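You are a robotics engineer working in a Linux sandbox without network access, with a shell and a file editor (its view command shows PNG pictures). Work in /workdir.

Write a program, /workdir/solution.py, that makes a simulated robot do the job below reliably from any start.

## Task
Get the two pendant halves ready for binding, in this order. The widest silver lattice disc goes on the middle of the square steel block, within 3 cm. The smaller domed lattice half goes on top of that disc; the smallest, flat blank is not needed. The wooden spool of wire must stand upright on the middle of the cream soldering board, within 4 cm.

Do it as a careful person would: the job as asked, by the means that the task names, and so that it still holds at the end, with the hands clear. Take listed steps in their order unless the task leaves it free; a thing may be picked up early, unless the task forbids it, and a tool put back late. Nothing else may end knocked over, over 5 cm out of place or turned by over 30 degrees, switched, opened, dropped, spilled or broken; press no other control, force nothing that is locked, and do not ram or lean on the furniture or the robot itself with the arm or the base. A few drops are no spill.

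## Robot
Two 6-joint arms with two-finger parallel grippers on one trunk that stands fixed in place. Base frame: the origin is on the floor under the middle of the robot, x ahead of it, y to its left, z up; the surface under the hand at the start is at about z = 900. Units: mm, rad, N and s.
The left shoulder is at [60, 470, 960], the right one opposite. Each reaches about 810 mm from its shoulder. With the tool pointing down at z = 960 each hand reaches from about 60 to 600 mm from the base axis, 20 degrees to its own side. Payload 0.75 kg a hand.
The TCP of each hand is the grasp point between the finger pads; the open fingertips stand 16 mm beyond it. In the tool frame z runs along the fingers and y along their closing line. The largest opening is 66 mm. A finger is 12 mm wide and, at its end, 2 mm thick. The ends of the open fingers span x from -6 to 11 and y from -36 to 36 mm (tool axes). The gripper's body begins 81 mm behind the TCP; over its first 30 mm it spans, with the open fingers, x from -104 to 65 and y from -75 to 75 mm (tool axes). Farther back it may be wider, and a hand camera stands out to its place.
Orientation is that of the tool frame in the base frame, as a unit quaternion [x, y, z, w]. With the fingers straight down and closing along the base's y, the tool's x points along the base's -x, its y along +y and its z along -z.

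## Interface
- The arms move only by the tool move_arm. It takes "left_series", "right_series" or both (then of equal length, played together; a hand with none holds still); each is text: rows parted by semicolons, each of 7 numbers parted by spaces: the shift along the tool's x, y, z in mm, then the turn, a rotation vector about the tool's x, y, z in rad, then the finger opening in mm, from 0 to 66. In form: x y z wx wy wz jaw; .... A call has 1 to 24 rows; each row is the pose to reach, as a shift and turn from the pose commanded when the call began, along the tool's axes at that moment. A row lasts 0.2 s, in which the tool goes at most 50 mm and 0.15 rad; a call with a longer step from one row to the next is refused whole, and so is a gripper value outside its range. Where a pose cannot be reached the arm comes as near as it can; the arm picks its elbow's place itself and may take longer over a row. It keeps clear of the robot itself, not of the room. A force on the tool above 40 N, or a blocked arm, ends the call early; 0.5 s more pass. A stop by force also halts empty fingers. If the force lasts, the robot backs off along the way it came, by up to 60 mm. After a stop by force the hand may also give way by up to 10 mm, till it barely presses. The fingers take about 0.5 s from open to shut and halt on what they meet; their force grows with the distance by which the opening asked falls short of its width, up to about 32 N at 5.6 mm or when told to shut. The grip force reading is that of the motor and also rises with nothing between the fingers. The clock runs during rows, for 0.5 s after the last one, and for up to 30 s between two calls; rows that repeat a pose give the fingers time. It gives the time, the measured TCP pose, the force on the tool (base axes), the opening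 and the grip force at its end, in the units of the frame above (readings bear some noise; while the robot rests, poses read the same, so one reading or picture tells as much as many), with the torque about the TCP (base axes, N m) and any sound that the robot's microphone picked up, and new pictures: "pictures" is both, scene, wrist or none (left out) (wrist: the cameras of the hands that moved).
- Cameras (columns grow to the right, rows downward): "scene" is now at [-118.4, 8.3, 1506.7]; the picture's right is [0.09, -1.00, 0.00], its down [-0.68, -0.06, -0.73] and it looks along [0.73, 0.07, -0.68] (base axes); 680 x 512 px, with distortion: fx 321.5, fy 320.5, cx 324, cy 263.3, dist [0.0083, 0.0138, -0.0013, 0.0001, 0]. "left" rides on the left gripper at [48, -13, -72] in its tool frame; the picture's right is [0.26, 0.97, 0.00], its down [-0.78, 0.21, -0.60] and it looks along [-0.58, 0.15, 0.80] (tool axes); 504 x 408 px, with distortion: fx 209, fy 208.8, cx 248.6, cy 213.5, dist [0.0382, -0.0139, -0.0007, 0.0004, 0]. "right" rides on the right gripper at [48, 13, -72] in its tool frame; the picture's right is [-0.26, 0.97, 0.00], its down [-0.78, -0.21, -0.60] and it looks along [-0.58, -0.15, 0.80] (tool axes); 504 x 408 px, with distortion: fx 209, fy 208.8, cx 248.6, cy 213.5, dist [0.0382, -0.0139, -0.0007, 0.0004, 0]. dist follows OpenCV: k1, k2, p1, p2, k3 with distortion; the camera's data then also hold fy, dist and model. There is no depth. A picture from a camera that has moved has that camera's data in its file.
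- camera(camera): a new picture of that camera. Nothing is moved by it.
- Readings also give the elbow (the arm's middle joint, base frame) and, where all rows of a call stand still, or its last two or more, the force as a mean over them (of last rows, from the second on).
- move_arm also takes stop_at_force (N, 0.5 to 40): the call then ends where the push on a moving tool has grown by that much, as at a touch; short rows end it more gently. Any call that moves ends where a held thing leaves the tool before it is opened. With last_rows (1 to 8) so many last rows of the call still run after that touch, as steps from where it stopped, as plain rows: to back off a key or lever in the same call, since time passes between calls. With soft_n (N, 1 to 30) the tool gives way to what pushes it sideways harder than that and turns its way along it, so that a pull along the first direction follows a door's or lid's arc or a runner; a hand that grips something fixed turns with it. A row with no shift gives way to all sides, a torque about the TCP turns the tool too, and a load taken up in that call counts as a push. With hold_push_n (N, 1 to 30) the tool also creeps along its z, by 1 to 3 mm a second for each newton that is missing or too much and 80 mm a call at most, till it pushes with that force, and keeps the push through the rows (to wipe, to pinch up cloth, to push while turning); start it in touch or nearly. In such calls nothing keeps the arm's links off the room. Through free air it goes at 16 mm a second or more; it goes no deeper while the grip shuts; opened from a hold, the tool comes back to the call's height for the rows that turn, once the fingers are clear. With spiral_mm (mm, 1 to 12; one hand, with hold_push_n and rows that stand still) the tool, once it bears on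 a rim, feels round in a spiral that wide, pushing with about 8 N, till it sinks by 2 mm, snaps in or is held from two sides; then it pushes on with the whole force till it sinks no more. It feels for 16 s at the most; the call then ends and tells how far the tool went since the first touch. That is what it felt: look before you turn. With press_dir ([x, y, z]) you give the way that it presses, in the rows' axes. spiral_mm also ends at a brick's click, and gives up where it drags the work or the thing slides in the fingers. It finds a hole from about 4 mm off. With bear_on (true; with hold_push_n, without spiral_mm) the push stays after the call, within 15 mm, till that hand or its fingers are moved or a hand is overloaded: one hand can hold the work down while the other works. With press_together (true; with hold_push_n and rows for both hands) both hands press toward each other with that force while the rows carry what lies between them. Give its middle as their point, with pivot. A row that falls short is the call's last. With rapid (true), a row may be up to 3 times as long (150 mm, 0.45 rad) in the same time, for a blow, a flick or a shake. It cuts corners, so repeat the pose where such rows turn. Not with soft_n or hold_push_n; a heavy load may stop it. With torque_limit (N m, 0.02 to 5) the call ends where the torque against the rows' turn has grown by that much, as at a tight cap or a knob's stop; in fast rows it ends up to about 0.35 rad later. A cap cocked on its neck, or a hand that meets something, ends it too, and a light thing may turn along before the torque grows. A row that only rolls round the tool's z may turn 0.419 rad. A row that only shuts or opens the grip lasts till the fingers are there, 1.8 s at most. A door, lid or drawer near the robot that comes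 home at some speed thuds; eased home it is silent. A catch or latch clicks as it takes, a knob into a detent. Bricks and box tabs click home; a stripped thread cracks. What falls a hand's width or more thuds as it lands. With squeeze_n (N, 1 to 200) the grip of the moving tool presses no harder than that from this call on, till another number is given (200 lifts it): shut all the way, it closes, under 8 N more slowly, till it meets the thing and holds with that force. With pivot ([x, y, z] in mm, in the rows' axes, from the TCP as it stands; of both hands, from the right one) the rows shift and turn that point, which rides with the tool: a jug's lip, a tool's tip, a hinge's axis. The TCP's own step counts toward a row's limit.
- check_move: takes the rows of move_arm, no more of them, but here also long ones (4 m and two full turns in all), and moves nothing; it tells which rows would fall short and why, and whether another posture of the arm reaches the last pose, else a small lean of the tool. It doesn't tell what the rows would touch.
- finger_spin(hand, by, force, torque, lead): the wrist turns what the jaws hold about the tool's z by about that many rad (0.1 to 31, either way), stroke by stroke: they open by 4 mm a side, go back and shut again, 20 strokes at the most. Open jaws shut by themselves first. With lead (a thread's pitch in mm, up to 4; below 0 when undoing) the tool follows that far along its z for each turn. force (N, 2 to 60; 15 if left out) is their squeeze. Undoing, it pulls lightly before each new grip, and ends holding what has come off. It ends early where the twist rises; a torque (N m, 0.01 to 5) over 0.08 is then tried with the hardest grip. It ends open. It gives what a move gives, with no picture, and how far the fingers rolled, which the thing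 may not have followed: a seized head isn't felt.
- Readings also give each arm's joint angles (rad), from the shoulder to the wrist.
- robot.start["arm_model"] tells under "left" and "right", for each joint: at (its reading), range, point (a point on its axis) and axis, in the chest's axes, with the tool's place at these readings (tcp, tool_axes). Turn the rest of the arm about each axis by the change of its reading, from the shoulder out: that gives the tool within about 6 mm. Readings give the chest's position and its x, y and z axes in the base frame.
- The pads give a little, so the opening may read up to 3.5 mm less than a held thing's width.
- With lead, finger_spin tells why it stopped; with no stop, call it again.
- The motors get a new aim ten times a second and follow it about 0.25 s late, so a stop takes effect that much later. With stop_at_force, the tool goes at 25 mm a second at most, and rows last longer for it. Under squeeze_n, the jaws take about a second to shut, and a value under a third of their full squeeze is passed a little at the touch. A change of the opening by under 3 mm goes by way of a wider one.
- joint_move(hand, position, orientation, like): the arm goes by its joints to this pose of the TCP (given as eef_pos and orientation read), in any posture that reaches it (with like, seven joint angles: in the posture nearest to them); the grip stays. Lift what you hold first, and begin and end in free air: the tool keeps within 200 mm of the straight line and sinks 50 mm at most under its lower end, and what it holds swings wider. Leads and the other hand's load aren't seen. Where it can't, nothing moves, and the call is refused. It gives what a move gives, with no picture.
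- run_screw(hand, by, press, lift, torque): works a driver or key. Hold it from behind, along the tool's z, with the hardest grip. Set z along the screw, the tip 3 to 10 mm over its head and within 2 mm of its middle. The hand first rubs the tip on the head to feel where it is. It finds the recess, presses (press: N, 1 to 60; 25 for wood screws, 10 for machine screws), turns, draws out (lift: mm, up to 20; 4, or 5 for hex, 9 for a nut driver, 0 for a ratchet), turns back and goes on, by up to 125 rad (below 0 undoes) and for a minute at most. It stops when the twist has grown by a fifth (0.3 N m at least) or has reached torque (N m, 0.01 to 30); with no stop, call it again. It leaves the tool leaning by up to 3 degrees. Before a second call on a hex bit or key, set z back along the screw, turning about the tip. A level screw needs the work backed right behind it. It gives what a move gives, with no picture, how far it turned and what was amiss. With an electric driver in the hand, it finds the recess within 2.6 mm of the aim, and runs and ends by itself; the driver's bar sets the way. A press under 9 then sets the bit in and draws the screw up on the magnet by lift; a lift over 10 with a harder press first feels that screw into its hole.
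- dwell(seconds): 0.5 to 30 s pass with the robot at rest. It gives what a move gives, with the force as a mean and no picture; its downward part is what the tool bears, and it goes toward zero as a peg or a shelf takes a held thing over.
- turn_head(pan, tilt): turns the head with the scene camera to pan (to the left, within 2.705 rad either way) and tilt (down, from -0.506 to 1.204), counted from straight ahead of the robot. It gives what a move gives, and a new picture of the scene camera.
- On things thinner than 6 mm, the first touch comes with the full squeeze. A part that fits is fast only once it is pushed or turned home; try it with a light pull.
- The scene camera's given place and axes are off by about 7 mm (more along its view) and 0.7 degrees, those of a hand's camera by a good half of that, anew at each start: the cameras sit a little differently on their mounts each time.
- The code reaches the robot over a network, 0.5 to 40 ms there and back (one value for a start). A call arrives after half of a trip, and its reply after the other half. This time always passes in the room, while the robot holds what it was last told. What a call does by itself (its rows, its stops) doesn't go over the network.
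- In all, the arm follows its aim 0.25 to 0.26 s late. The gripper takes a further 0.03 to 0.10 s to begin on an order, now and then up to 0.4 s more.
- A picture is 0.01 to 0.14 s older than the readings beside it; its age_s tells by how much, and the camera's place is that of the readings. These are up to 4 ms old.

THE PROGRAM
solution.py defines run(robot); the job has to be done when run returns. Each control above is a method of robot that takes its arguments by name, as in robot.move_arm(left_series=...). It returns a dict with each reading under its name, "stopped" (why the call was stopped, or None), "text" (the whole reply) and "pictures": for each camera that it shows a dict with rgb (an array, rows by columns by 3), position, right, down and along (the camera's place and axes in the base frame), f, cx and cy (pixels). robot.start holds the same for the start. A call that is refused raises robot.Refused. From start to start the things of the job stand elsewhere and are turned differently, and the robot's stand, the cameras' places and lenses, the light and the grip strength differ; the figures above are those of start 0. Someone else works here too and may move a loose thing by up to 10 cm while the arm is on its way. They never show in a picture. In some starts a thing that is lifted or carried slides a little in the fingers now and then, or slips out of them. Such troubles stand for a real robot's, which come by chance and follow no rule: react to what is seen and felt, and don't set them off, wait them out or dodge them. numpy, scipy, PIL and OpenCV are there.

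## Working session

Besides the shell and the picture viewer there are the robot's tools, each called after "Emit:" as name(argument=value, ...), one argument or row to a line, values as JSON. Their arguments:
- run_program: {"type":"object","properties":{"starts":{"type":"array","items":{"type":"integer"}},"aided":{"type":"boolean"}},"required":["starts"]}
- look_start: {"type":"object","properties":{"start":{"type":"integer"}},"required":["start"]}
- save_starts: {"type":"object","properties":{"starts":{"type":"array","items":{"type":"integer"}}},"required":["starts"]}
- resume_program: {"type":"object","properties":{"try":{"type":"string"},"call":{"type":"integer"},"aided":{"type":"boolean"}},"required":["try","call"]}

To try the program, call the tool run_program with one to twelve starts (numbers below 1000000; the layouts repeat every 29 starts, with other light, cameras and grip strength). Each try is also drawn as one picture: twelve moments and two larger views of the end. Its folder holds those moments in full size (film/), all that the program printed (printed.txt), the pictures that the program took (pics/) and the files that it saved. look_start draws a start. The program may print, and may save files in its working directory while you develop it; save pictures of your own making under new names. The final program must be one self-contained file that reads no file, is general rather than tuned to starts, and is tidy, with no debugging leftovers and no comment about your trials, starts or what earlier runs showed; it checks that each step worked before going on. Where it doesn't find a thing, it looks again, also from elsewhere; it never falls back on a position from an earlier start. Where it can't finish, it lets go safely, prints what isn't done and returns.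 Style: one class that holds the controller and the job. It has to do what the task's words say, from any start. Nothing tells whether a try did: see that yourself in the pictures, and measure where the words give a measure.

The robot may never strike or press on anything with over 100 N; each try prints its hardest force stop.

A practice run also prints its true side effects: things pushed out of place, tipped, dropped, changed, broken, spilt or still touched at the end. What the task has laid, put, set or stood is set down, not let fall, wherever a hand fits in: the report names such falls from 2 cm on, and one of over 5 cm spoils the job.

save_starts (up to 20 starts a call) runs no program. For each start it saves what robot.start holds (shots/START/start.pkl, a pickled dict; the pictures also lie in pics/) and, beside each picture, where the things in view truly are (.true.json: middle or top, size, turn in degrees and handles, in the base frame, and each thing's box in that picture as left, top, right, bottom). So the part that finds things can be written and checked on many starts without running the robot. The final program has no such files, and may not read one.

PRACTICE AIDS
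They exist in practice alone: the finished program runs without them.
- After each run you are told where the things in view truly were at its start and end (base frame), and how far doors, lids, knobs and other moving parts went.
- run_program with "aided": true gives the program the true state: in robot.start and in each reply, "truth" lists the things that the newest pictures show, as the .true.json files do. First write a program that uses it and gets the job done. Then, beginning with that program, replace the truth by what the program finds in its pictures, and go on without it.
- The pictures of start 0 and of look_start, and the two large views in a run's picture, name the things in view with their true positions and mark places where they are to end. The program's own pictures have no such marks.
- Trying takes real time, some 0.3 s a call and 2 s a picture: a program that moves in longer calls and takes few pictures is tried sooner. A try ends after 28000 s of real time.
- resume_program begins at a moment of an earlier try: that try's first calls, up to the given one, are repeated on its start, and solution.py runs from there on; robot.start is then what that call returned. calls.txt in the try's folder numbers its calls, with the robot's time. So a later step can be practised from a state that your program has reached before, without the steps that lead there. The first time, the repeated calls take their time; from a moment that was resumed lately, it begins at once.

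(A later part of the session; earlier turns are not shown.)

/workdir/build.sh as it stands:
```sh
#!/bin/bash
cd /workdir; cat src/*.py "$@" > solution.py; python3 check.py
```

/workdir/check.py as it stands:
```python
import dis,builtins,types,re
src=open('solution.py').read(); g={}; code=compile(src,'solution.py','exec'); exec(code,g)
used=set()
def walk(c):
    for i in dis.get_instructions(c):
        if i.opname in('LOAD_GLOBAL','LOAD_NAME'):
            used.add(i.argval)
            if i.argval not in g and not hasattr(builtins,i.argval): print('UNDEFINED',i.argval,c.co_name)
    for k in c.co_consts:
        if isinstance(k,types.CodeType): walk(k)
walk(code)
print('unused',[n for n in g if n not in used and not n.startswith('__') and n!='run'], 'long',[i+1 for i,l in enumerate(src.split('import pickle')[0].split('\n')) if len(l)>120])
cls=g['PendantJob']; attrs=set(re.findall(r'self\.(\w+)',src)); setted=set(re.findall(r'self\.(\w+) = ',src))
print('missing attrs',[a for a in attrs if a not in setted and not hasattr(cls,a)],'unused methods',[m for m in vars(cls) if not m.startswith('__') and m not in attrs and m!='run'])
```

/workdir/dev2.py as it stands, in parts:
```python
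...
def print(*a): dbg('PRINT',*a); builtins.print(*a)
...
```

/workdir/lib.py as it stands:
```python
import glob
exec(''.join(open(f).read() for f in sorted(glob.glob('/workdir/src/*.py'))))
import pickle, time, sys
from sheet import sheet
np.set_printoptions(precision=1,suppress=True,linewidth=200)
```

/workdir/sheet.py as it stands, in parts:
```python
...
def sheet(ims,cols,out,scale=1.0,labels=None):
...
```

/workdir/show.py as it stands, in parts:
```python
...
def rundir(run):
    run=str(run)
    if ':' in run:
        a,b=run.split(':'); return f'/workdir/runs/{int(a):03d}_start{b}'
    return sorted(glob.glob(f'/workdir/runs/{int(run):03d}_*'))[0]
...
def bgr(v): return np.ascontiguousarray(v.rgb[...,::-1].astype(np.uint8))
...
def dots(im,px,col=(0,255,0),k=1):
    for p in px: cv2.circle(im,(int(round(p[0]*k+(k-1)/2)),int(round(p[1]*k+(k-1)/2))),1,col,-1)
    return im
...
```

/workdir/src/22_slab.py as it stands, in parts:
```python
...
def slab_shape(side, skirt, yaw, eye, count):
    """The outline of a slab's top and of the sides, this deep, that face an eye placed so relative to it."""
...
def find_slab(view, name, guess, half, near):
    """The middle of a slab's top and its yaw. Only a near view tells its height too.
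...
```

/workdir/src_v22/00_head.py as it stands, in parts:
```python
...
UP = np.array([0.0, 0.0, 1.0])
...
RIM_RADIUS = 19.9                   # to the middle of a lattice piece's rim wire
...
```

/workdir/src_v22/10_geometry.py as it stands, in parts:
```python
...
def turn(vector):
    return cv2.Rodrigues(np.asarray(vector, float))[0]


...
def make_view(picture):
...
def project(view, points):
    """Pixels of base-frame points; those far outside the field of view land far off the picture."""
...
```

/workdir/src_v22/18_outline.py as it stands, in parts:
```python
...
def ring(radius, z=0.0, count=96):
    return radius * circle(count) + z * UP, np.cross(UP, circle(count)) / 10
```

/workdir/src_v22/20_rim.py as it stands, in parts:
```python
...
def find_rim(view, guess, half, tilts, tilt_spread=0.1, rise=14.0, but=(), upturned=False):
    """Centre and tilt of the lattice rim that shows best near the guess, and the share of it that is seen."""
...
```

View /workdir/runs/038_start207/film.png

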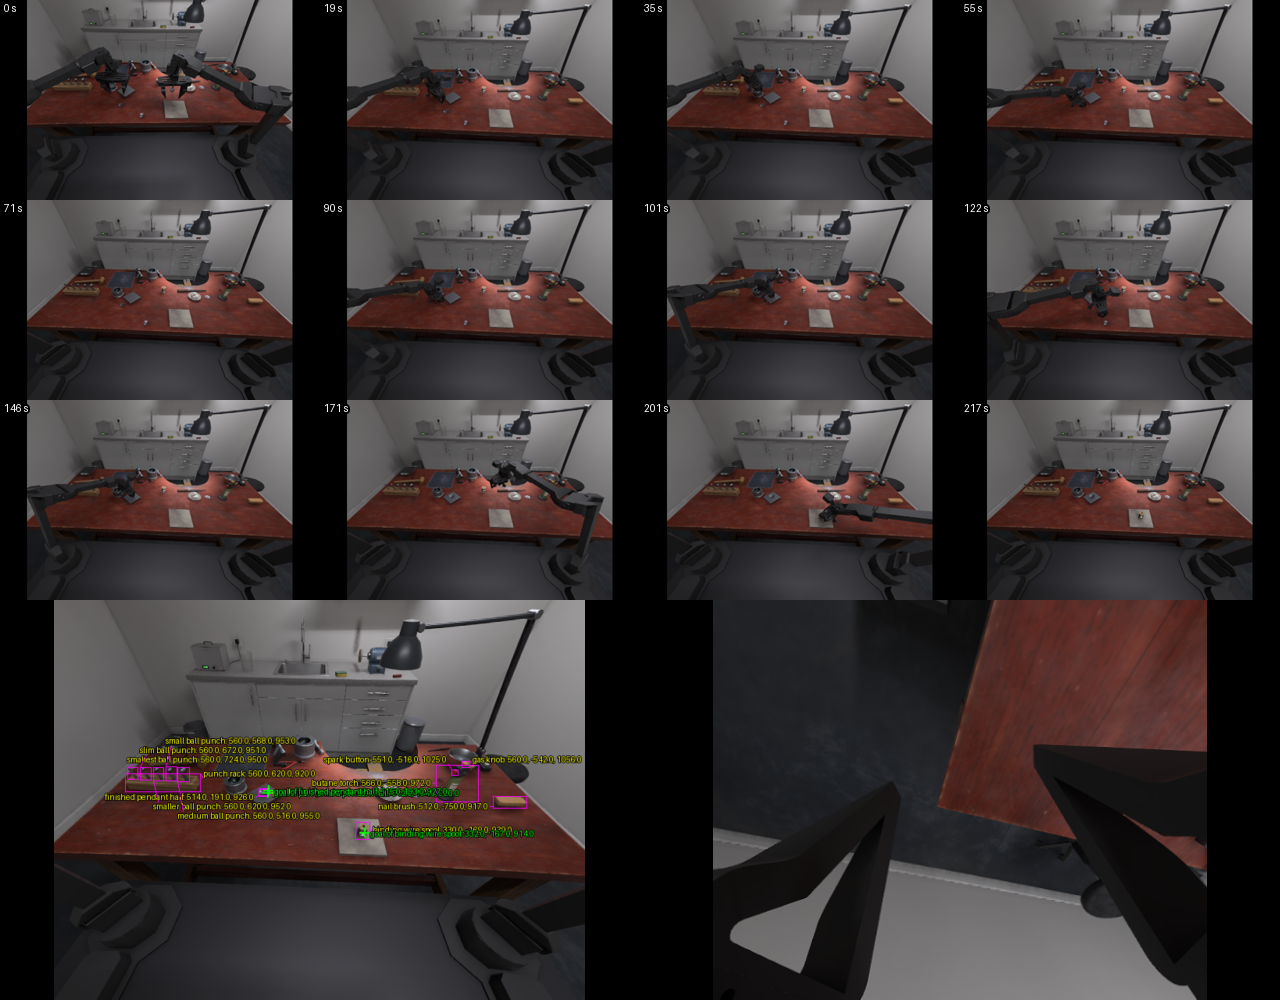

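```bash
cd /workdir && bash build.sh && cp solution.py final_v22.py && wc -l solution.py && grep -n -i -E "truth|pickle|open\(|dbg|trial[s ]|start [0-9]|earlier run|\.json|\.pkl" solution.py; grep -c "^class " solution.py
```

```text
unused [] long []
missing attrs [] unused methods []
1452 solution.py
512:        pose = least_squares(lambda trial: np.r_[misses(trial) * weight, (trial - first) / spreads], pose,
1
```

Emit:
run_program(
  starts=[208,209,210,211,212,213,214,215,216,217,218,219],
)

```text
start 208: the program ran to its end; ended at 179 s after 117 calls; force stops 0; side effects: none; picture: runs/039_start208/film.png
truly, at the start (base frame, mm): part-formed pendant half middle [290.0, 210.0, 902.0], turned 89.0 degrees; steel bench block top [525.0, 55.0, 920.0], turned -62.0 degrees; finished pendant half middle [363.0, -8.0, 904.0], turned -57.0 degrees; binding wire spool middle [535.0, -152.0, 925.0], turned 45.0 degrees; soldering board top [343.0, -154.0, 914.0], turned 116.0 degrees; soldering board middle [343.0, -154.0, 907.0], turned 118.0 degrees; steel bench block middle [525.0, 55.0, 910.0], turned -56.0 degrees; medium doming die middle [560.0, 220.0, 926.0], turned -90.0 degrees; silver ring middle [463.0, -363.0, 906.0], turned -90.0 degrees; silver ring middle [455.0, -387.0, 906.0], turned -90.0 degrees; parts dish middle [475.0, -380.0, 909.0], turned -90.0 degrees; hand file middle [550.0, -375.0, 911.0], turned -86.0 degrees
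truly, at the end (base frame, mm): part-formed pendant half middle [530.0, 52.0, 922.0], turned 105.0 degrees; steel bench block top [525.0, 55.0, 920.0], turned -62.0 degrees; finished pendant half middle [532.0, 50.0, 926.0], turned -43.0 degrees; binding wire spool middle [343.0, -155.0, 939.0], turned 60.0 degrees; soldering board top [343.0, -154.0, 914.0], turned 116.0 degrees; butane torch middle [486.0, -626.0, 972.0], turned -70.0 degrees; nail brush middle [512.0, -850.0, 917.0], turned -90.0 degrees; smallest ball punch middle [560.0, 624.0, 950.0], turned -90.0 degrees; slim ball punch middle [560.0, 572.0, 951.0], turned -90.0 degrees; pendant blank middle [485.0, -490.0, 901.0], turned -90.0 degrees; smaller ball punch middle [560.0, 520.0, 952.0], turned -90.0 degrees; burnt ring middle [580.0, -630.0, 902.0], turned -60.0 degrees; punch rack middle [560.0, 520.0, 920.0], turned -90.0 degrees
truly, parts that move: gas knob turns from 0 (shut) to 90 (open) degrees: 0 at the start, 0 to 0 on the way, 0 at the end; spark button slides from 0 (shut) to 5 (open) mm: -0 at the start, -0 to -0 on the way, -0 at the end; chain-nose pliers handle turns from 0 (shut) to 28 (open) degrees: 0 at the start, 0 to 0 on the way, 0 at the end
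The disc is 10 mm from the middle of the block.
The dome is 15 mm from the middle of the block.
Trouble: looking for the spool at [ 554. -150.] showed nothing.
The spool is 1 mm from the middle of the board.
The job is done.

start 209: the program ran to its end; ended at 181 s after 134 calls; force stops 0; side effects: none; picture: runs/039_start209/film.png
truly, at the start (base frame, mm): part-formed pendant half middle [393.0, 434.0, 902.0], turned 49.0 degrees; steel bench block top [603.0, 154.0, 920.0], turned -59.0 degrees; finished pendant half middle [282.0, 272.0, 904.0], turned 78.0 degrees; binding wire spool middle [485.0, 166.0, 925.0], turned -71.0 degrees; soldering board top [323.0, 1.0, 914.0], turned 59.0 degrees; gas knob middle [560.0, -371.0, 1056.0], turned to 0.0 degrees (shut 0.0, open 90.0); spark button middle [551.0, -345.0, 1025.0], slid to -0.0 (shut 0.0, open 5.0); medium doming die middle [560.0, 370.0, 926.0], turned -90.0 degrees; butane torch middle [566.0, -387.0, 972.0], turned -70.0 degrees; medium ball punch middle [560.0, 566.0, 955.0], turned -90.0 degrees; soldering board middle [323.0, 1.0, 907.0], turned 61.0 degrees; nail brush middle [512.0, -700.0, 917.0], turned -90.0 degrees; steel bench block middle [603.0, 154.0, 910.0], turned -53.0 degrees; pendant blank middle [565.0, -251.0, 901.0], turned -90.0 degrees; burnt ring middle [660.0, -391.0, 902.0], turned -60.0 degrees
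truly, at the end (base frame, mm): part-formed pendant half middle [603.0, 154.0, 922.0], turned 29.0 degrees; steel bench block top [603.0, 154.0, 920.0], turned -59.0 degrees; finished pendant half middle [604.0, 155.0, 926.0], turned 87.0 degrees; binding wire spool middle [325.0, -1.0, 939.0], turned -101.0 degrees; soldering board top [323.0, 1.0, 914.0], turned 59.0 degrees; nail brush middle [512.0, -700.0, 917.0], turned -90.0 degrees; slim ball punch middle [560.0, 722.0, 951.0], turned -90.0 degrees; smaller ball punch middle [560.0, 670.0, 952.0], turned -90.0 degrees; smallest ball punch middle [560.0, 774.0, 950.0], turned -90.0 degrees; small ball punch middle [560.0, 618.0, 953.0], turned -90.0 degrees; punch rack middle [560.0, 670.0, 920.0], turned -90.0 degrees; medium ball punch middle [560.0, 566.0, 955.0], turned -90.0 degrees
truly, parts that move: gas knob turns from 0 (shut) to 90 (open) degrees: 0 at the start, 0 to 0 on the way, 0 at the end; spark button slides from 0 (shut) to 5 (open) mm: -0 at the start, -0 to -0 on the way, -0 at the end; chain-nose pliers handle turns from 0 (shut) to 28 (open) degrees: 0 at the start, 0 to 0 on the way, 0 at the end
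The disc is 3 mm from the middle of the block.
The dome is 1 mm from the middle of the block.
The spool is 3 mm from the middle of the board.
The job is done.

start 210: the program ran to its end; ended at 184 s after 124 calls; force stops 0; side effects: none; picture: runs/039_start210/film.png
truly, at the start (base frame, mm): part-formed pendant half middle [465.0, 176.0, 902.0], turned -13.0 degrees; steel bench block top [604.0, 162.0, 920.0], turned -115.0 degrees; finished pendant half middle [373.0, 176.0, 904.0], turned 17.0 degrees; binding wire spool middle [636.0, 29.0, 925.0], turned 16.0 degrees; soldering board top [358.0, -80.0, 914.0], turned -23.0 degrees; soldering board middle [358.0, -80.0, 907.0], turned -21.0 degrees; steel bench block middle [604.0, 162.0, 910.0], turned -109.0 degrees; medium doming die middle [610.0, 320.0, 926.0], turned -90.0 degrees; silver ring middle [593.0, -232.0, 906.0], turned -90.0 degrees; silver ring middle [585.0, -256.0, 906.0], turned -90.0 degrees; parts dish middle [605.0, -249.0, 909.0], turned -90.0 degrees; silver ring middle [617.0, -232.0, 906.0], turned -90.0 degrees; silver ring middle [605.0, -270.0, 906.0], turned -90.0 degrees; silver ring middle [625.0, -255.0, 906.0], turned -90.0 degrees
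truly, at the end (base frame, mm): part-formed pendant half middle [607.0, 161.0, 922.0], turned -7.0 degrees; steel bench block top [604.0, 162.0, 920.0], turned -115.0 degrees; finished pendant half middle [607.0, 160.0, 926.0], turned 25.0 degrees; binding wire spool middle [356.0, -78.0, 939.0], turned -10.0 degrees; soldering board top [358.0, -80.0, 914.0], turned -23.0 degrees; nail brush middle [562.0, -750.0, 917.0], turned -90.0 degrees; smallest ball punch middle [610.0, 724.0, 950.0], turned -90.0 degrees; slim ball punch middle [610.0, 672.0, 951.0], turned -90.0 degrees; smaller ball punch middle [610.0, 620.0, 952.0], turned -90.0 degrees
truly, parts that move: chain-nose pliers handle turns from 0 (shut) to 28 (open) degrees: 0 at the start, 0 to 0 on the way, 0 at the end
The disc is 3 mm from the middle of the block.
Trouble: the dome is no longer under the hand.
The dome is 0 mm from the middle of the block.
The spool is 2 mm from the middle of the board.
The job is done.

start 211: the program ran to its end; ended at 163 s after 109 calls; force stops 0; side effects: none; picture: runs/039_start211/film.png
truly, at the start (base frame, mm): part-formed pendant half middle [364.0, 334.0, 902.0], turned -70.0 degrees; steel bench block top [544.0, 141.0, 920.0], turned 158.0 degrees; finished pendant half middle [353.0, 225.0, 904.0], turned 1.0 degrees; binding wire spool middle [683.0, 71.0, 925.0], turned 15.0 degrees; soldering board top [310.0, -55.0, 914.0], turned -34.0 degrees; soldering board middle [310.0, -55.0, 907.0], turned -32.0 degrees; steel bench block middle [544.0, 141.0, 910.0], turned 164.0 degrees; medium doming die middle [560.0, 370.0, 926.0], turned -90.0 degrees; silver ring middle [574.0, -213.0, 906.0], turned -90.0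 degrees; silver ring middle [566.0, -237.0, 906.0], turned -90.0 degrees; parts dish middle [586.0, -230.0, 909.0], turned -90.0 degrees; silver ring middle [598.0, -213.0, 906.0], turned -90.0 degrees; silver ring middle [586.0, -251.0, 906.0], turned -90.0 degrees; silver ring middle [606.0, -236.0, 906.0], turned -90.0 degrees; medium ball punch middle [560.0, 566.0, 955.0], turned -90.0 degrees; hand file middle [661.0, -225.0, 911.0], turned -86.0 degrees
truly, at the end (base frame, mm): part-formed pendant half middle [547.0, 141.0, 922.0], turned -80.0 degrees; steel bench block top [544.0, 141.0, 920.0], turned 158.0 degrees; finished pendant half middle [547.0, 141.0, 926.0], turned 1.0 degrees; binding wire spool middle [307.0, -57.0, 939.0], turned -29.0 degrees; soldering board top [310.0, -55.0, 914.0], turned -34.0 degrees; nail brush middle [512.0, -700.0, 917.0], turned -90.0 degrees; slim ball punch middle [560.0, 722.0, 951.0], turned -90.0 degrees; smaller ball punch middle [560.0, 670.0, 952.0], turned -90.0 degrees; smallest ball punch middle [560.0, 774.0, 950.0], turned -90.0 degrees; small ball punch middle [560.0, 618.0, 953.0], turned -90.0 degrees; punch rack middle [560.0, 670.0, 920.0], turned -90.0 degrees; medium ball punch middle [560.0, 566.0, 955.0], turned -90.0 degrees
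truly, parts that move: chain-nose pliers handle turns from 0 (shut) to 28 (open) degrees: 0 at the start, 0 to 0 on the way, 0 at the end
The disc is 4 mm from the middle of the block.
The dome is 4 mm from the middle of the block.
The spool is 4 mm from the middle of the board.
The job is done.

start 212: the program ran to its end; ended at 161 s after 109 calls; force stops 0; side effects: none; picture: runs/039_start212/film.png
truly, at the start (base frame, mm): part-formed pendant half middle [277.0, 260.0, 902.0], turned -154.0 degrees; steel bench block top [514.0, 196.0, 920.0], turned 42.0 degrees; finished pendant half middle [262.0, 197.0, 904.0], turned 7.0 degrees; binding wire spool middle [560.0, -57.0, 925.0], turned 171.0 degrees; soldering board top [305.0, -136.0, 914.0], turned -102.0 degrees; soldering board middle [305.0, -136.0, 907.0], turned -100.0 degrees; steel bench block middle [514.0, 196.0, 910.0], turned 48.0 degrees; silver ring middle [498.0, -213.0, 906.0], turned -90.0 degrees; silver ring middle [490.0, -237.0, 906.0], turned -90.0 degrees; parts dish middle [510.0, -230.0, 909.0], turned -90.0 degrees; silver ring middle [522.0, -213.0, 906.0], turned -90.0 degrees; silver ring middle [510.0, -251.0, 906.0], turned -90.0 degrees; silver ring middle [530.0, -237.0, 906.0], turned -90.0 degrees; medium doming die middle [560.0, 370.0, 926.0], turned -90.0 degrees; hand file middle [585.0, -225.0, 911.0], turned -86.0 degrees; pendant blank middle [520.0, -340.0, 901.0], turned -90.0 degrees
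truly, at the end (base frame, mm): part-formed pendant half middle [518.0, 195.0, 922.0], turned -130.0 degrees; steel bench block top [514.0, 196.0, 920.0], turned 42.0 degrees; finished pendant half middle [518.0, 194.0, 926.0], turned 27.0 degrees; binding wire spool middle [305.0, -139.0, 939.0], turned -173.0 degrees; soldering board top [305.0, -136.0, 914.0], turned -102.0 degrees; nail brush middle [512.0, -700.0, 917.0], turned -90.0 degrees; slim ball punch middle [560.0, 722.0, 951.0], turned -90.0 degrees; smaller ball punch middle [560.0, 670.0, 952.0], turned -90.0 degrees; smallest ball punch middle [560.0, 774.0, 950.0], turned -90.0 degrees; small ball punch middle [560.0, 618.0, 953.0], turned -90.0 degrees; gas knob middle [515.0, -460.0, 1056.0], turned to 0.0 degrees (shut 0.0, open 90.0); punch rack middle [560.0, 670.0, 920.0], turned -90.0 degrees; medium ball punch middle [560.0, 566.0, 955.0], turned -90.0 degrees; spark button middle [506.0, -434.0, 1025.0], slid to -0.0 (shut 0.0, open 5.0); butane torch middle [521.0, -476.0, 972.0], turned -70.0 degrees
truly, parts that move: gas knob turns from 0 (shut) to 90 (open) degrees: 0 at the start, 0 to 0 on the way, 0 at the end; spark button slides from 0 (shut) to 5 (open) mm: -0 at the start, -0 to -0 on the way, -0 at the end; chain-nose pliers handle turns from 0 (shut) to 28 (open) degrees: 0 at the start, 0 to 0 on the way, 0 at the end
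The disc is 3 mm from the middle of the block.
The dome is 2 mm from the middle of the block.
The spool is 3 mm from the middle of the board.
The job is done.

start 213: the program ran to its end; ended at 163 s after 109 calls; force stops 0; side effects: none; picture: runs/039_start213/film.png
truly, at the start (base frame, mm): part-formed pendant half middle [309.0, 283.0, 902.0], turned -152.0 degrees; steel bench block top [620.0, 168.0, 920.0], turned 80.0 degrees; finished pendant half middle [311.0, 2.0, 904.0], turned -97.0 degrees; binding wire spool middle [529.0, 27.0, 925.0], turned -143.0 degrees; soldering board top [361.0, -136.0, 914.0], turned -174.0 degrees; soldering board middle [361.0, -136.0, 907.0], turned -172.0 degrees; steel bench block middle [620.0, 168.0, 910.0], turned 86.0 degrees; medium doming die middle [560.0, 370.0, 926.0], turned -90.0 degrees; silver ring middle [543.0, -257.0, 906.0], turned -90.0 degrees; silver ring middle [535.0, -281.0, 906.0], turned -90.0 degrees; silver ring middle [567.0, -257.0, 906.0], turned -90.0 degrees; parts dish middle [555.0, -274.0, 909.0], turned -90.0 degrees; silver ring middle [555.0, -295.0, 906.0], turned -90.0 degrees; silver ring middle [575.0, -280.0, 906.0], turned -90.0 degrees; hand file middle [630.0, -269.0, 911.0], turned -86.0 degrees
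truly, at the end (base frame, mm): part-formed pendant half middle [622.0, 167.0, 922.0], turned -137.0 degrees; steel bench block top [620.0, 168.0, 920.0], turned 80.0 degrees; finished pendant half middle [621.0, 164.0, 926.0], turned -63.0 degrees; binding wire spool middle [363.0, -160.0, 939.0], turned -167.0 degrees; soldering board top [361.0, -136.0, 914.0], turned -174.0 degrees; nail brush middle [512.0, -700.0, 917.0], turned -90.0 degrees; slim ball punch middle [560.0, 722.0, 951.0], turned -90.0 degrees; smaller ball punch middle [560.0, 670.0, 952.0], turned -90.0 degrees; smallest ball punch middle [560.0, 774.0, 950.0], turned -90.0 degrees; small ball punch middle [560.0, 618.0, 953.0], turned -90.0 degrees; punch rack middle [560.0, 670.0, 920.0], turned -90.0 degrees; medium ball punch middle [560.0, 566.0, 955.0], turned -90.0 degrees; gas knob middle [560.0, -504.0, 1056.0], turned to 0.0 degrees (shut 0.0, open 90.0); spark button middle [551.0, -478.0, 1025.0], slid to -0.0 (shut 0.0, open 5.0); butane torch middle [566.0, -520.0, 972.0], turned -70.0 degrees
truly, parts that move: gas knob turns from 0 (shut) to 90 (open) degrees: 0 at the start, 0 to 0 on the way, 0 at the end; spark button slides from 0 (shut) to 5 (open) mm: -0 at the start, -0 to -0 on the way, -0 at the end; chain-nose pliers handle turns from 0 (shut) to 28 (open) degrees: 0 at the start, 0 to 0 on the way, 0 at the end
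The disc is 5 mm from the middle of the block.
The dome is 8 mm from the middle of the block.
The spool is 23 mm from the middle of the board.
The job is done.

start 214: the program ran to its end; ended at 171 s after 118 calls; force stops 0; side effects: none; picture: runs/039_start214/film.png
truly, at the start (base frame, mm): part-formed pendant half middle [334.0, 307.0, 902.0], turned 35.0 degrees; steel bench block top [524.0, 147.0, 920.0], turned 142.0 degrees; finished pendant half middle [267.0, 103.0, 904.0], turned -45.0 degrees; binding wire spool middle [659.0, 144.0, 925.0], turned 0.0 degrees; soldering board top [316.0, -109.0, 914.0], turned -133.0 degrees; soldering board middle [316.0, -109.0, 907.0], turned -131.0 degrees; steel bench block middle [524.0, 147.0, 910.0], turned 148.0 degrees; medium doming die middle [560.0, 320.0, 926.0], turned -90.0 degrees; silver ring middle [543.0, -217.0, 906.0], turned -90.0 degrees; silver ring middle [535.0, -241.0, 906.0], turned -90.0 degrees; medium ball punch middle [560.0, 516.0, 955.0], turned -90.0 degrees; parts dish middle [555.0, -234.0, 909.0], turned -90.0 degrees; silver ring middle [567.0, -217.0, 906.0], turned -90.0 degrees; silver ring middle [555.0, -255.0, 906.0], turned -90.0 degrees; silver ring middle [575.0, -241.0, 906.0], turned -90.0 degrees; hand file middle [630.0, -229.0, 911.0], turned -86.0 degrees
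truly, at the end (base frame, mm): part-formed pendant half middle [526.0, 148.0, 922.0], turned 33.0 degrees; steel bench block top [524.0, 147.0, 920.0], turned 142.0 degrees; finished pendant half middle [527.0, 147.0, 926.0], turned -31.0 degrees; binding wire spool middle [312.0, -107.0, 939.0], turned -54.0 degrees; soldering board top [316.0, -109.0, 914.0], turned -133.0 degrees; nail brush middle [512.0, -750.0, 917.0], turned -90.0 degrees; smallest ball punch middle [560.0, 724.0, 950.0], turned -90.0 degrees; slim ball punch middle [560.0, 672.0, 951.0], turned -90.0 degrees; smaller ball punch middle [560.0, 620.0, 952.0], turned -90.0 degrees; small ball punch middle [560.0, 568.0, 953.0], turned -90.0 degrees; punch rack middle [560.0, 620.0, 920.0], turned -90.0 degrees; medium ball punch middle [560.0, 516.0, 955.0], turned -90.0 degrees; gas knob middle [560.0, -464.0, 1056.0], turned to 0.0 degrees (shut 0.0, open 90.0); spark button middle [551.0, -439.0, 1025.0], slid to -0.0 (shut 0.0, open 5.0)
truly, parts that move: gas knob turns from 0 (shut) to 90 (open) degrees: 0 at the start, 0 to 0 on the way, 0 at the end; spark button slides from 0 (shut) to 5 (open) mm: -0 at the start, -0 to -0 on the way, -0 at the end; chain-nose pliers handle turns from 0 (shut) to 28 (open) degrees: 0 at the start, 0 to 0 on the way, 0 at the end
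The disc is 3 mm from the middle of the block.
The dome is 6 mm from the middle of the block.
The spool is 4 mm from the middle of the board.
The job is done.

start 215: the program ran to its end; ended at 231 s after 157 calls; force stops 0; side effects: none; picture: runs/039_start215/film.png
truly, at the start (base frame, mm): part-formed pendant half middle [432.0, 155.0, 902.0], turned 172.0 degrees; steel bench block top [670.0, 107.0, 920.0], turned 60.0 degrees; finished pendant half middle [449.0, 3.0, 904.0], turned 50.0 degrees; binding wire spool middle [565.0, -5.0, 925.0], turned -27.0 degrees; soldering board top [472.0, -183.0, 914.0], turned -157.0 degrees; soldering board middle [472.0, -183.0, 907.0], turned -155.0 degrees; medium doming die middle [610.0, 270.0, 926.0], turned -90.0 degrees; steel bench block middle [670.0, 107.0, 910.0], turned 66.0 degrees; medium ball punch middle [610.0, 466.0, 955.0], turned -90.0 degrees
truly, at the end (base frame, mm): part-formed pendant half middle [668.0, 107.0, 922.0], turned -179.0 degrees; steel bench block top [670.0, 107.0, 920.0], turned 60.0 degrees; finished pendant half middle [668.0, 105.0, 926.0], turned 69.0 degrees; binding wire spool middle [474.0, -182.0, 939.0], turned -38.0 degrees; soldering board top [472.0, -183.0, 914.0], turned -157.0 degrees; nail brush middle [562.0, -800.0, 917.0], turned -90.0 degrees; smallest ball punch middle [610.0, 674.0, 950.0], turned -90.0 degrees; slim ball punch middle [610.0, 622.0, 951.0], turned -90.0 degrees
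truly, parts that move: chain-nose pliers handle turns from 0 (shut) to 28 (open) degrees: 0 at the start, 0 to 0 on the way, 0 at the end; spark button slides from 0 (shut) to 5 (open) mm: -0 at the start, -0 to -0 on the way, -0 at the end
The disc is 1 mm from the middle of the block.
Trouble: the disc does not show on the block.
The dome is 5 mm from the middle of the block.
The spool is 3 mm from the middle of the board.
The job is done.

start 216: the program ran to its end; ended at 182 s after 117 calls; force stops 0; side effects: none; picture: runs/039_start216/film.png
truly, at the start (base frame, mm): part-formed pendant half middle [250.0, 157.0, 902.0], turned -26.0 degrees; steel bench block top [498.0, 144.0, 920.0], turned 156.0 degrees; finished pendant half middle [326.0, 108.0, 904.0], turned -44.0 degrees; binding wire spool middle [564.0, -65.0, 925.0], turned -145.0 degrees; soldering board top [342.0, -76.0, 914.0], turned 78.0 degrees; soldering board middle [342.0, -76.0, 907.0], turned 80.0 degrees; steel bench block middle [498.0, 144.0, 910.0], turned 162.0 degrees; silver ring middle [481.0, -263.0, 906.0], turned -90.0 degrees; silver ring middle [473.0, -287.0, 906.0], turned -90.0 degrees; silver ring middle [505.0, -263.0, 906.0], turned -90.0 degrees; parts dish middle [493.0, -280.0, 909.0], turned -90.0 degrees; medium doming die middle [560.0, 320.0, 926.0], turned -90.0 degrees; silver ring middle [493.0, -301.0, 906.0], turned -90.0 degrees; hand file middle [568.0, -275.0, 911.0], turned -86.0 degrees; silver ring middle [513.0, -287.0, 906.0], turned -90.0 degrees; pendant blank middle [503.0, -390.0, 901.0], turned -90.0 degrees
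truly, at the end (base frame, mm): part-formed pendant half middle [499.0, 144.0, 922.0], turned -1.0 degrees; steel bench block top [498.0, 144.0, 920.0], turned 156.0 degrees; finished pendant half middle [500.0, 144.0, 926.0], turned -28.0 degrees; binding wire spool middle [341.0, -78.0, 939.0], turned -130.0 degrees; soldering board top [342.0, -76.0, 914.0], turned 78.0 degrees; gas knob middle [498.0, -510.0, 1056.0], turned to 0.0 degrees (shut 0.0, open 90.0); nail brush middle [512.0, -750.0, 917.0], turned -90.0 degrees; spark button middle [489.0, -484.0, 1025.0], slid to -0.0 (shut 0.0, open 5.0); butane torch middle [504.0, -526.0, 972.0], turned -70.0 degrees; smallest ball punch middle [560.0, 724.0, 950.0], turned -90.0 degrees; slim ball punch middle [560.0, 672.0, 951.0], turned -90.0 degrees; smaller ball punch middle [560.0, 620.0, 952.0], turned -90.0 degrees; small ball punch middle [560.0, 568.0, 953.0], turned -90.0 degrees; punch rack middle [560.0, 620.0, 920.0], turned -90.0 degrees; medium ball punch middle [560.0, 516.0, 955.0], turned -90.0 degrees
truly, parts that move: gas knob turns from 0 (shut) to 90 (open) degrees: 0 at the start, 0 to 0 on the way, 0 at the end; spark button slides from 0 (shut) to 5 (open) mm: -0 at the start, -0 to -0 on the way, -0 at the end; chain-nose pliers handle turns from 0 (shut) to 28 (open) degrees: 0 at the start, 0 to 0 on the way, 0 at the end
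Trouble: looking for the disc at [250. 164.] showed nothing.
The disc is 1 mm from the middle of the block.
The dome is 2 mm from the middle of the block.
The spool is 2 mm from the middle of the board.
The job is done.

start 217: the program ran to its end; ended at 199 s after 136 calls; force stops 0; side effects: none; picture: runs/039_start217/film.png
truly, at the start (base frame, mm): part-formed pendant half middle [377.0, 261.0, 902.0], turned 94.0 degrees; steel bench block top [564.0, 154.0, 920.0], turned 52.0 degrees; finished pendant half middle [329.0, 98.0, 904.0], turned 117.0 degrees; binding wire spool middle [653.0, 47.0, 925.0], turned -167.0 degrees; soldering board top [364.0, -38.0, 914.0], turned -6.0 degrees; soldering board middle [364.0, -38.0, 907.0], turned -4.0 degrees; steel bench block middle [564.0, 154.0, 910.0], turned 58.0 degrees; silver ring middle [543.0, -198.0, 906.0], turned -90.0 degrees; silver ring middle [535.0, -222.0, 906.0], turned -90.0 degrees; parts dish middle [555.0, -215.0, 909.0], turned -90.0 degrees; silver ring middle [567.0, -198.0, 906.0], turned -90.0 degrees; silver ring middle [555.0, -236.0, 906.0], turned -90.0 degrees; silver ring middle [575.0, -221.0, 906.0], turned -90.0 degrees; medium doming die middle [560.0, 420.0, 926.0], turned -90.0 degrees; hand file middle [630.0, -210.0, 911.0], turned -86.0 degrees; pendant blank middle [565.0, -325.0, 901.0], turned -90.0 degrees
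truly, at the end (base frame, mm): part-formed pendant half middle [565.0, 154.0, 922.0], turned 75.0 degrees; steel bench block top [564.0, 154.0, 920.0], turned 52.0 degrees; finished pendant half middle [568.0, 157.0, 926.0], turned 138.0 degrees; binding wire spool middle [365.0, -37.0, 939.0], turned 157.0 degrees; soldering board top [364.0, -38.0, 914.0], turned -6.0 degrees; nail brush middle [512.0, -650.0, 917.0], turned -90.0 degrees; smaller ball punch middle [560.0, 720.0, 952.0], turned -90.0 degrees; small ball punch middle [560.0, 668.0, 953.0], turned -90.0 degrees; slim ball punch middle [560.0, 772.0, 951.0], turned -90.0 degrees; medium ball punch middle [560.0, 616.0, 955.0], turned -90.0 degrees; smallest ball punch middle [560.0, 824.0, 950.0], turned -90.0 degrees; punch rack middle [560.0, 720.0, 920.0], turned -90.0 degrees
truly, parts that move: gas knob turns from 0 (shut) to 90 (open) degrees: 0 at the start, 0 to 0 on the way, 0 at the end; spark button slides from 0 (shut) to 5 (open) mm: -0 at the start, -0 to -0 on the way, -0 at the end; chain-nose pliers handle turns from 0 (shut) to 28 (open) degrees: 0 at the start, 0 to 0 on the way, 0 at the end
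Trouble: looking for the disc at [390. 270.] showed nothing.
The disc is 3 mm from the middle of the block.
The dome is 5 mm from the middle of the block.
The spool is 1 mm from the middle of the board.
The job is done.

start 218: the program ran to its end; ended at 159 s after 113 calls; force stops 0; side effects: none; picture: runs/039_start218/film.png
truly, at the start (base frame, mm): part-formed pendant half middle [439.0, 279.0, 902.0], turned -126.0 degrees; steel bench block top [545.0, 157.0, 920.0], turned -47.0 degrees; finished pendant half middle [406.0, 69.0, 904.0], turned 99.0 degrees; binding wire spool middle [548.0, 25.0, 925.0], turned 34.0 degrees; soldering board top [345.0, -55.0, 914.0], turned -173.0 degrees; soldering board middle [345.0, -55.0, 907.0], turned -171.0 degrees; steel bench block middle [545.0, 157.0, 910.0], turned -41.0 degrees; silver ring middle [550.0, -263.0, 906.0], turned -90.0 degrees; silver ring middle [542.0, -287.0, 906.0], turned -90.0 degrees; silver ring middle [574.0, -263.0, 906.0], turned -90.0 degrees; parts dish middle [562.0, -280.0, 909.0], turned -90.0 degrees; medium doming die middle [610.0, 320.0, 926.0], turned -90.0 degrees; silver ring middle [562.0, -301.0, 906.0], turned -90.0 degrees; silver ring middle [582.0, -287.0, 906.0], turned -90.0 degrees; hand file middle [637.0, -275.0, 911.0], turned -86.0 degrees
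truly, at the end (base frame, mm): part-formed pendant half middle [544.0, 158.0, 922.0], turned -132.0 degrees; steel bench block top [545.0, 157.0, 920.0], turned -47.0 degrees; finished pendant half middle [546.0, 157.0, 926.0], turned 114.0 degrees; binding wire spool middle [345.0, -55.0, 939.0], turned 14.0 degrees; soldering board top [345.0, -55.0, 914.0], turned -173.0 degrees; nail brush middle [562.0, -750.0, 917.0], turned -90.0 degrees; gas knob middle [567.0, -510.0, 1056.0], turned to 0.0 degrees (shut 0.0, open 90.0); smallest ball punch middle [610.0, 724.0, 950.0], turned -90.0 degrees; slim ball punch middle [610.0, 672.0, 951.0], turned -90.0 degrees; smaller ball punch middle [610.0, 620.0, 952.0], turned -90.0 degrees; spark button middle [558.0, -485.0, 1025.0], slid to -0.0 (shut 0.0, open 5.0); butane torch middle [573.0, -526.0, 972.0], turned -70.0 degrees
truly, parts that move: gas knob turns from 0 (shut) to 90 (open) degrees: 0 at the start, 0 to 0 on the way, 0 at the end; spark button slides from 0 (shut) to 5 (open) mm: -0 at the start, -0 to -0 on the way, -0 at the end; chain-nose pliers handle turns from 0 (shut) to 28 (open) degrees: 0 at the start, 0 to 0 on the way, 0 at the end
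The disc is 1 mm from the middle of the block.
The dome is 5 mm from the middle of the block.
The spool is 0 mm from the middle of the board.
The job is done.

start 219: the program ran to its end; ended at 175 s after 124 calls; force stops 0; side effects: none; picture: runs/039_start219/film.png
truly, at the start (base frame, mm): part-formed pendant half middle [326.0, 295.0, 902.0], turned 72.0 degrees; steel bench block top [561.0, 208.0, 920.0], turned -96.0 degrees; finished pendant half middle [376.0, 28.0, 904.0], turned 162.0 degrees; binding wire spool middle [682.0, 85.0, 925.0], turned -36.0 degrees; soldering board top [385.0, -93.0, 914.0], turned -8.0 degrees; soldering board middle [385.0, -93.0, 907.0], turned -6.0 degrees; medium doming die middle [560.0, 320.0, 926.0], turned -90.0 degrees; steel bench block middle [561.0, 208.0, 910.0], turned -90.0 degrees; silver ring middle [543.0, -173.0, 906.0], turned -90.0 degrees; silver ring middle [535.0, -197.0, 906.0], turned -90.0 degrees; parts dish middle [555.0, -190.0, 909.0], turned -90.0 degrees; silver ring middle [567.0, -173.0, 906.0], turned -90.0 degrees; silver ring middle [555.0, -211.0, 906.0], turned -90.0 degrees; silver ring middle [575.0, -196.0, 906.0], turned -90.0 degrees; medium ball punch middle [560.0, 516.0, 955.0], turned -90.0 degrees; hand file middle [630.0, -185.0, 911.0], turned -86.0 degrees
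truly, at the end (base frame, mm): part-formed pendant half middle [564.0, 207.0, 922.0], turned 69.0 degrees; steel bench block top [561.0, 208.0, 920.0], turned -96.0 degrees; finished pendant half middle [564.0, 205.0, 926.0], turned -172.0 degrees; binding wire spool middle [387.0, -96.0, 939.0], turned -65.0 degrees; soldering board top [385.0, -93.0, 914.0], turned -8.0 degrees; nail brush middle [512.0, -750.0, 917.0], turned -90.0 degrees; smallest ball punch middle [560.0, 724.0, 950.0], turned -90.0 degrees; slim ball punch middle [560.0, 672.0, 951.0], turned -90.0 degrees; smaller ball punch middle [560.0, 620.0, 952.0], turned -90.0 degrees; small ball punch middle [560.0, 568.0, 953.0], turned -90.0 degrees; punch rack middle [560.0, 620.0, 920.0], turned -90.0 degrees; medium ball punch middle [560.0, 516.0, 955.0], turned -90.0 degrees
truly, parts that move: chain-nose pliers handle turns from 0 (shut) to 28 (open) degrees: 0 at the start, 0 to 0 on the way, 0 at the end; spark button slides from 0 (shut) to 5 (open) mm: -0 at the start, -0 to -0 on the way, -0 at the end
The disc is 3 mm from the middle of the block.
The dome is 7 mm from the middle of the block.
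The spool is 4 mm from the middle of the board.
The job is done.
```

```bash
cd /workdir && ls runs/039_start213/pics | grep png | tail -8 | tr '\n' ' '; echo; tail -32 runs/039_start213/calls.txt | cut -c1-110; ls runs/039_start215/pics | grep png | tr '\n' ' '; cat runs/039_start213/pics/$(ls runs/039_start213/pics | grep -v true| grep json | tail -3 | head -1) | head -c 700
```

```text
073_left.png 089_left.png 093_scene.png 097_left.png 099_left.png 108_left.png 128_left.png 132_scene.png 
78 122.2 s move_arm
79 122.2 s camera
80 124.0 s move_arm
81 124.0 s camera
82 126.0 s move_arm
83 127.5 s move_arm
84 129.8 s move_arm
85 131.3 s move_arm
86 136.7 s move_arm
87 137.6 s move_arm
88 137.6 s camera
89 139.7 s move_arm
90 140.4 s move_arm
91 141.4 s move_arm
92 142.1 s move_arm
93 142.8 s move_arm
94 143.8 s move_arm
95 144.7 s move_arm
96 145.6 s move_arm
97 146.5 s move_arm
98 147.2 s move_arm
99 147.9 s move_arm
100 148.6 s move_arm
101 149.3 s move_arm
102 150.2 s move_arm
103 151.6 s move_arm
104 153.3 s move_arm
105 154.6 s move_arm
106 154.6 s camera
107 160.9 s move_arm
108 162.4 s move_arm
109 163.4 s turn_head
000_left.png 000_right.png 000_scene.png 004_scene.png 007_left.png 009_left.png 011_left.png 024_left.png 043_left.png 047_scene.png 051_left.png 053_left.png 055_left.png 069_left.png 072_left.png 098_scene.png 102_left.png 104_left.png 106_left.png 117_left.png 120_left.png 143_left.png 147_scene.png 151_right.png 153_right.png 161_right.png 181_right.png 184_scene.png {"position": [288.9, -9.6, 1003.5], "right": [0.7758, 0.5799, -0.2488], "down": [0.3256, -0.0302, 0.9451], "along": [0.5405, -0.8141, -0.2122], "f": 209.0, "cx": 248.6, "cy": 213.5, "fy": 208.8, "dist": [0.0382, -0.0139, -0.0007, 0.0004, 0], "model": "radial", "age_s": 0.046}
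```

```bash
cd /workdir && cat > t67.py <<'EOF'
from show import *
import json
def load(r,n):
    p=json.load(open(f'{rundir(r)}/pics/{n}.json')); p['rgb']=cv2.imread(f'{rundir(r)}/pics/{n}.png')[...,::-1]; return make_view(p)
ims=[];lab=[]
for r,n,name,g in (('39:213','108_left','board',[361,-136,912]),('39:213','128_left','board',[361,-136,912]),('39:215','069_left','block',[670,107,920]),('39:215','072_left','block',[670,107,920])):
    v=load(r,n); s=find_slab(v,name,np.array(g,float),120,True); print(r,n,s)
    pts,_=slab_shape(s.side,0,s.yaw,v.eye-s.centre,24)
    px=project(v,s.centre+pts@(turn([*s.tilt,0])@turn(UP*s.yaw)).T)
    ims.append(dots(bgr(v),px[np.abs(px).max(1)<2000])[:300]); lab.append(r+' '+n)
sheet(ims,2,'v/a.png',1.0,labels=lab)
EOF
python3 t67.py
```

```text
39:213 108_left namespace(centre=array([ 362.3, -150.7,  907.4]), tilt=array([-0.,  0.]), yaw=np.float64(0.1765511036014288), seen=0.5, side=150.0)
39:213 128_left namespace(centre=array([ 351.1, -131.3,  910.5]), tilt=array([-0. ,  0.1]), yaw=np.float64(0.1647925594227002), seen=0.625, side=150.0)
39:215 069_left namespace(centre=array([672. , 106.7, 914.7]), tilt=array([-0.,  0.]), yaw=np.float64(1.1884452052260064), seen=0.7083333333333334, side=100.0)
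39:215 072_left namespace(centre=array([671.8, 105.4, 915.8]), tilt=array([-0.,  0.]), yaw=np.float64(1.1921460495221121), seen=0.6979166666666666, side=100.0)
```

View /workdir/v/a.png

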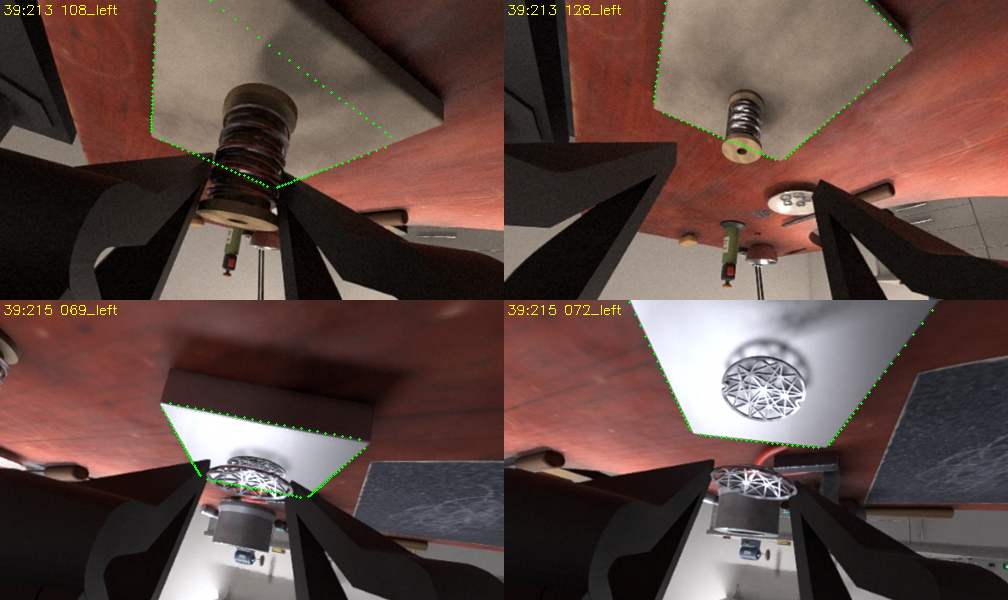

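```bash
cd /workdir && cat src/20_rim.py; cat > t68.py <<'EOF'
from show import *
import json
def load(r,n):
    p=json.load(open(f'{rundir(r)}/pics/{n}.json')); p['rgb']=cv2.imread(f'{rundir(r)}/pics/{n}.png')[...,::-1]; return make_view(p)
ims=[];lab=[]
for n in ('072_left','120_left'):
    v=load('39:215',n); s=find_slab(v,'block',np.array([670,107,920.]),40,True)
    for dz in (-6,-3,0,3,6):
        d=find_rim(v,s.centre+(4+dz)*UP,20,[s.tilt],0.01,4.0); print(n,dz,s.centre,np.degrees(s.tilt),d.centre,round(d.seen,2))
        if dz==0:
            px=project(v,d.centre+ring(RIM_RADIUS,0,40)[0]@turn([*d.tilt,0]).T); c=px.mean(0).astype(int); x0,y0=max(c[0]-70,0),max(c[1]-60,0)
            im=cv2.resize(bgr(v)[y0:y0+120,x0:x0+140],None,fx=3,fy=3); ims.append(dots(im,px-[x0,y0],k=3)); lab.append(n)
sheet(ims,2,'v/a.png',1.0,labels=lab)
EOF
python3 t68.py
python3 - <<'EOF'
import glob,re,os,numpy as np
S=[]
for d in sorted(glob.glob('/workdir/runs/0*_start*')):
    n=int(d.split('/')[-1][:3])
    if n<17 or not os.path.exists(d+'/debug.txt'): continue
    L=open(d+'/debug.txt').read().splitlines(); last=''
    for l in L:
        if re.match(r'\s+\d+ \S+ [lr] \[',l): last=l
        if '* find_rim' in l and 'sight_goal' in last: S.append((float(re.search(r'seen (\S+)',l).group(1)),d[-12:]))
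print(len(S),sorted(S)[:12],np.median([s for s,_ in S]))
EOF
```

```text
# ---------------------------------------------------------- lattice pieces

def wire_images(view, guess, half):
    """For each ground, the likelier first, two images in which silver wire stands out: to search in and to fit to."""
    ground = float(np.percentile(greyness(sample(view, view.rgb, level_grid(guess, max(half, 25), 3, guess[2]))), 30))
    grey = blur(view.rgb.mean(-1), 0.5)
    contrast = np.abs(grey - cv2.medianBlur(grey.astype(np.uint8), 11))
    images = {"bench": (np.minimum(greyness(blur(view.rgb, 0.6)), 1.0),
                        view.rgb[..., 1:].mean(-1) - (ground if ground < 0.75 else 0.45) * view.rgb[..., 0]),
              "slab": (np.minimum(contrast / 25, 1.0), np.minimum(contrast, 40))}
    return dict(sorted(images.items(), reverse=ground >= 0.75))


def find_rim(view, guess, half, tilts, tilt_spread=0.1, rise=14.0, but=(), upturned=False):
    """Centre and tilt of the lattice rim that shows best near the guess, and the share of it that is seen."""
    images = wire_images(view, guess, half)
    places, probe = make_search(view, guess, half, 1.0, 28)
    barred = sum(np.linalg.norm((places - place)[..., :2], axis=-1) < 15 for place in but)
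    sight = at_height(guess - view.eye, 0)
    hidden = (circle(96) @ sight > 0.2 * length(sight)) & upturned
    fits = []
    for tilt, (ground, (coarse, fine)) in product(tilts, images.items()):
        rim, best = circle(96)[~hidden][::2] @ turn([*tilt, 0]).T, []
        for z in np.arange(-rise, rise + 1, 2.0):
            on, outside, inside = (probe(coarse, (RIM_RADIUS + offset) * rim + z * UP) for offset in (0, 3, -3))
            best += peaks(on - 0.85 * outside - 0.15 * inside - barred, places + z * UP)
        centre = max(best, key=lambda peak: peak[0])[1]
        fit = fit_outline(view, fine, [part[~hidden] for part in ring(RIM_RADIUS)], [*centre, *tilt, 0],
                          [50, 50, 50, tilt_spread, tilt_spread, 1e-3], (4, 3, 2, 2), 2, 2.0)
        if ground == "bench":
            fit.seen *= np.mean(sample(view, grey_image(view), (fit.centre + (RIM_RADIUS + 3) * rim)[None]) < 0.2)
        fits.append(fit)
        if fit.seen > (0.85 if upturned else 0.7):
            break
    return SimpleNamespace(**vars(max(fits, key=lambda fit: fit.seen)), view=view, images=images)


def bowl_depth(steep, slant):
    """Depth of a lattice below its rim at which two views of it agree best, and how well they do."""
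    flat = level_grid([0, 0], 20, 0.4, 0)
    share = (flat ** 2).sum(-1) / RIM_RADIUS ** 2
    tilt = turn([*slant.tilt, 0])
    found = []
    for ground, depth in product(steep.images, np.arange(-14, 10.1, 0.25)):
        surface = (flat - UP * (depth * (1 - share))[..., None]) @ tilt.T
        patterns = []
        for rim in (steep, slant):
            patch = sample(rim.view, rim.images[ground][1], rim.centre + surface)
            detail = blur(patch, 1.2) - blur(patch, 6)
            patterns.append((detail / np.sqrt(blur(detail ** 2, 10) + 1))[share < 0.6])
        found.append((np.nan_to_num(np.corrcoef(*patterns)[0, 1]), depth))
    return max(found)[::-1]
072_left -6 [671.8 105.4 915.8] [-1.2  1.3] [668.9 106.1 920.8] 0.73
072_left -3 [671.8 105.4 915.8] [-1.2  1.3] [668.9 106.1 920.8] 0.73
072_left 0 [671.8 105.4 915.8] [-1.2  1.3] [669.  106.  920.8] 0.72
072_left 3 [671.8 105.4 915.8] [-1.2  1.3] [668.9 106.1 920.8] 0.73
072_left 6 [671.8 105.4 915.8] [-1.2  1.3] [669.  106.  920.7] 0.73
120_left -6 [671.7 105.  915.6] [-1.   1.4] [669.6 105.2 919.5] 0.61
120_left -3 [671.7 105.  915.6] [-1.   1.4] [669.7 105.1 919.5] 0.66
120_left 0 [671.7 105.  915.6] [-1.   1.4] [669.6 105.1 919.5] 0.66
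120_left 3 [671.7 105.  915.6] [-1.   1.4] [669.7 105.1 919.5] 0.66
120_left 6 [671.7 105.  915.6] [-1.   1.4] [669.7 105.1 919.5] 0.64
0 [] nan
numpy/_core/fromnumeric.py:3860: RuntimeWarning: Mean of empty slice.
  return _methods._mean(a, axis=axis, dtype=dtype,
numpy/_core/_methods.py:144: RuntimeWarning: invalid value encountered in scalar divide
  ret = ret.dtype.type(ret / rcount)
```

View /workdir/v/a.png

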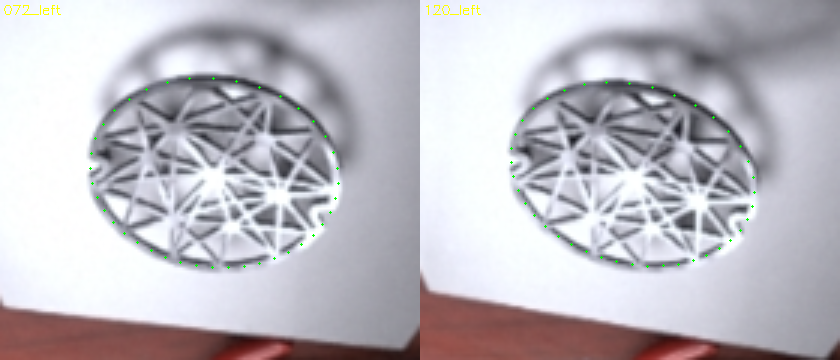

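```bash
cd /workdir && python3 - <<'EOF'
import glob,re,os,numpy as np
S=[]
for d in sorted(glob.glob('/workdir/runs/0*_start*')):
    n=int(d.split('/')[-1][:3])
    if n<17 or not os.path.exists(d+'/debug.txt'): continue
    L=open(d+'/debug.txt').read().splitlines(); last=''
    vec=lambda l:np.array([float(x) for x in re.search(r'\[(.*?)\]',l).group(1).split()])
    for l in L:
        if re.match(r'\s+\d+ \S+ [lr] \[',l): last=l
        if '* find_slab' in l: sl=vec(l)
        if '* find_rim' in l and 'hover' in last: S.append((float(re.search(r'seen (\S+)',l).group(1)),d[-12:],*(vec(l)-sl).round(1).tolist()))
print(len(S)); [print(s) for s in sorted(S)[:8]]; print(np.median([s[0] for s in S]), np.percentile([s[4] for s in S],[0,5,25,50,75,95,100]))
EOF
bash build.sh dev2.py
```

```text
107
(0.27, '025_start157', -1.2, -3.3, 2.6)
(0.36, '017_start120', 5.7, -7.9, -1.3)
(0.36, '038_start196', 4.5, -6.2, -1.4)
(0.38, '034_start174', 1.6, 0.9, 3.1)
(0.39, '32_start1047', 0.5, -2.7, 3.6)
(0.4, '017_start121', 4.9, -3.1, 0.5)
(0.41, '025_start156', 5.3, -4.9, -2.1)
(0.43, '025_start148', 1.2, -1.7, 6.9)
0.57 [-2.1   0.3   2.95  4.    5.3   6.37  7.3 ]
unused ['NAMES'] long []
missing attrs [] unused methods []
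```

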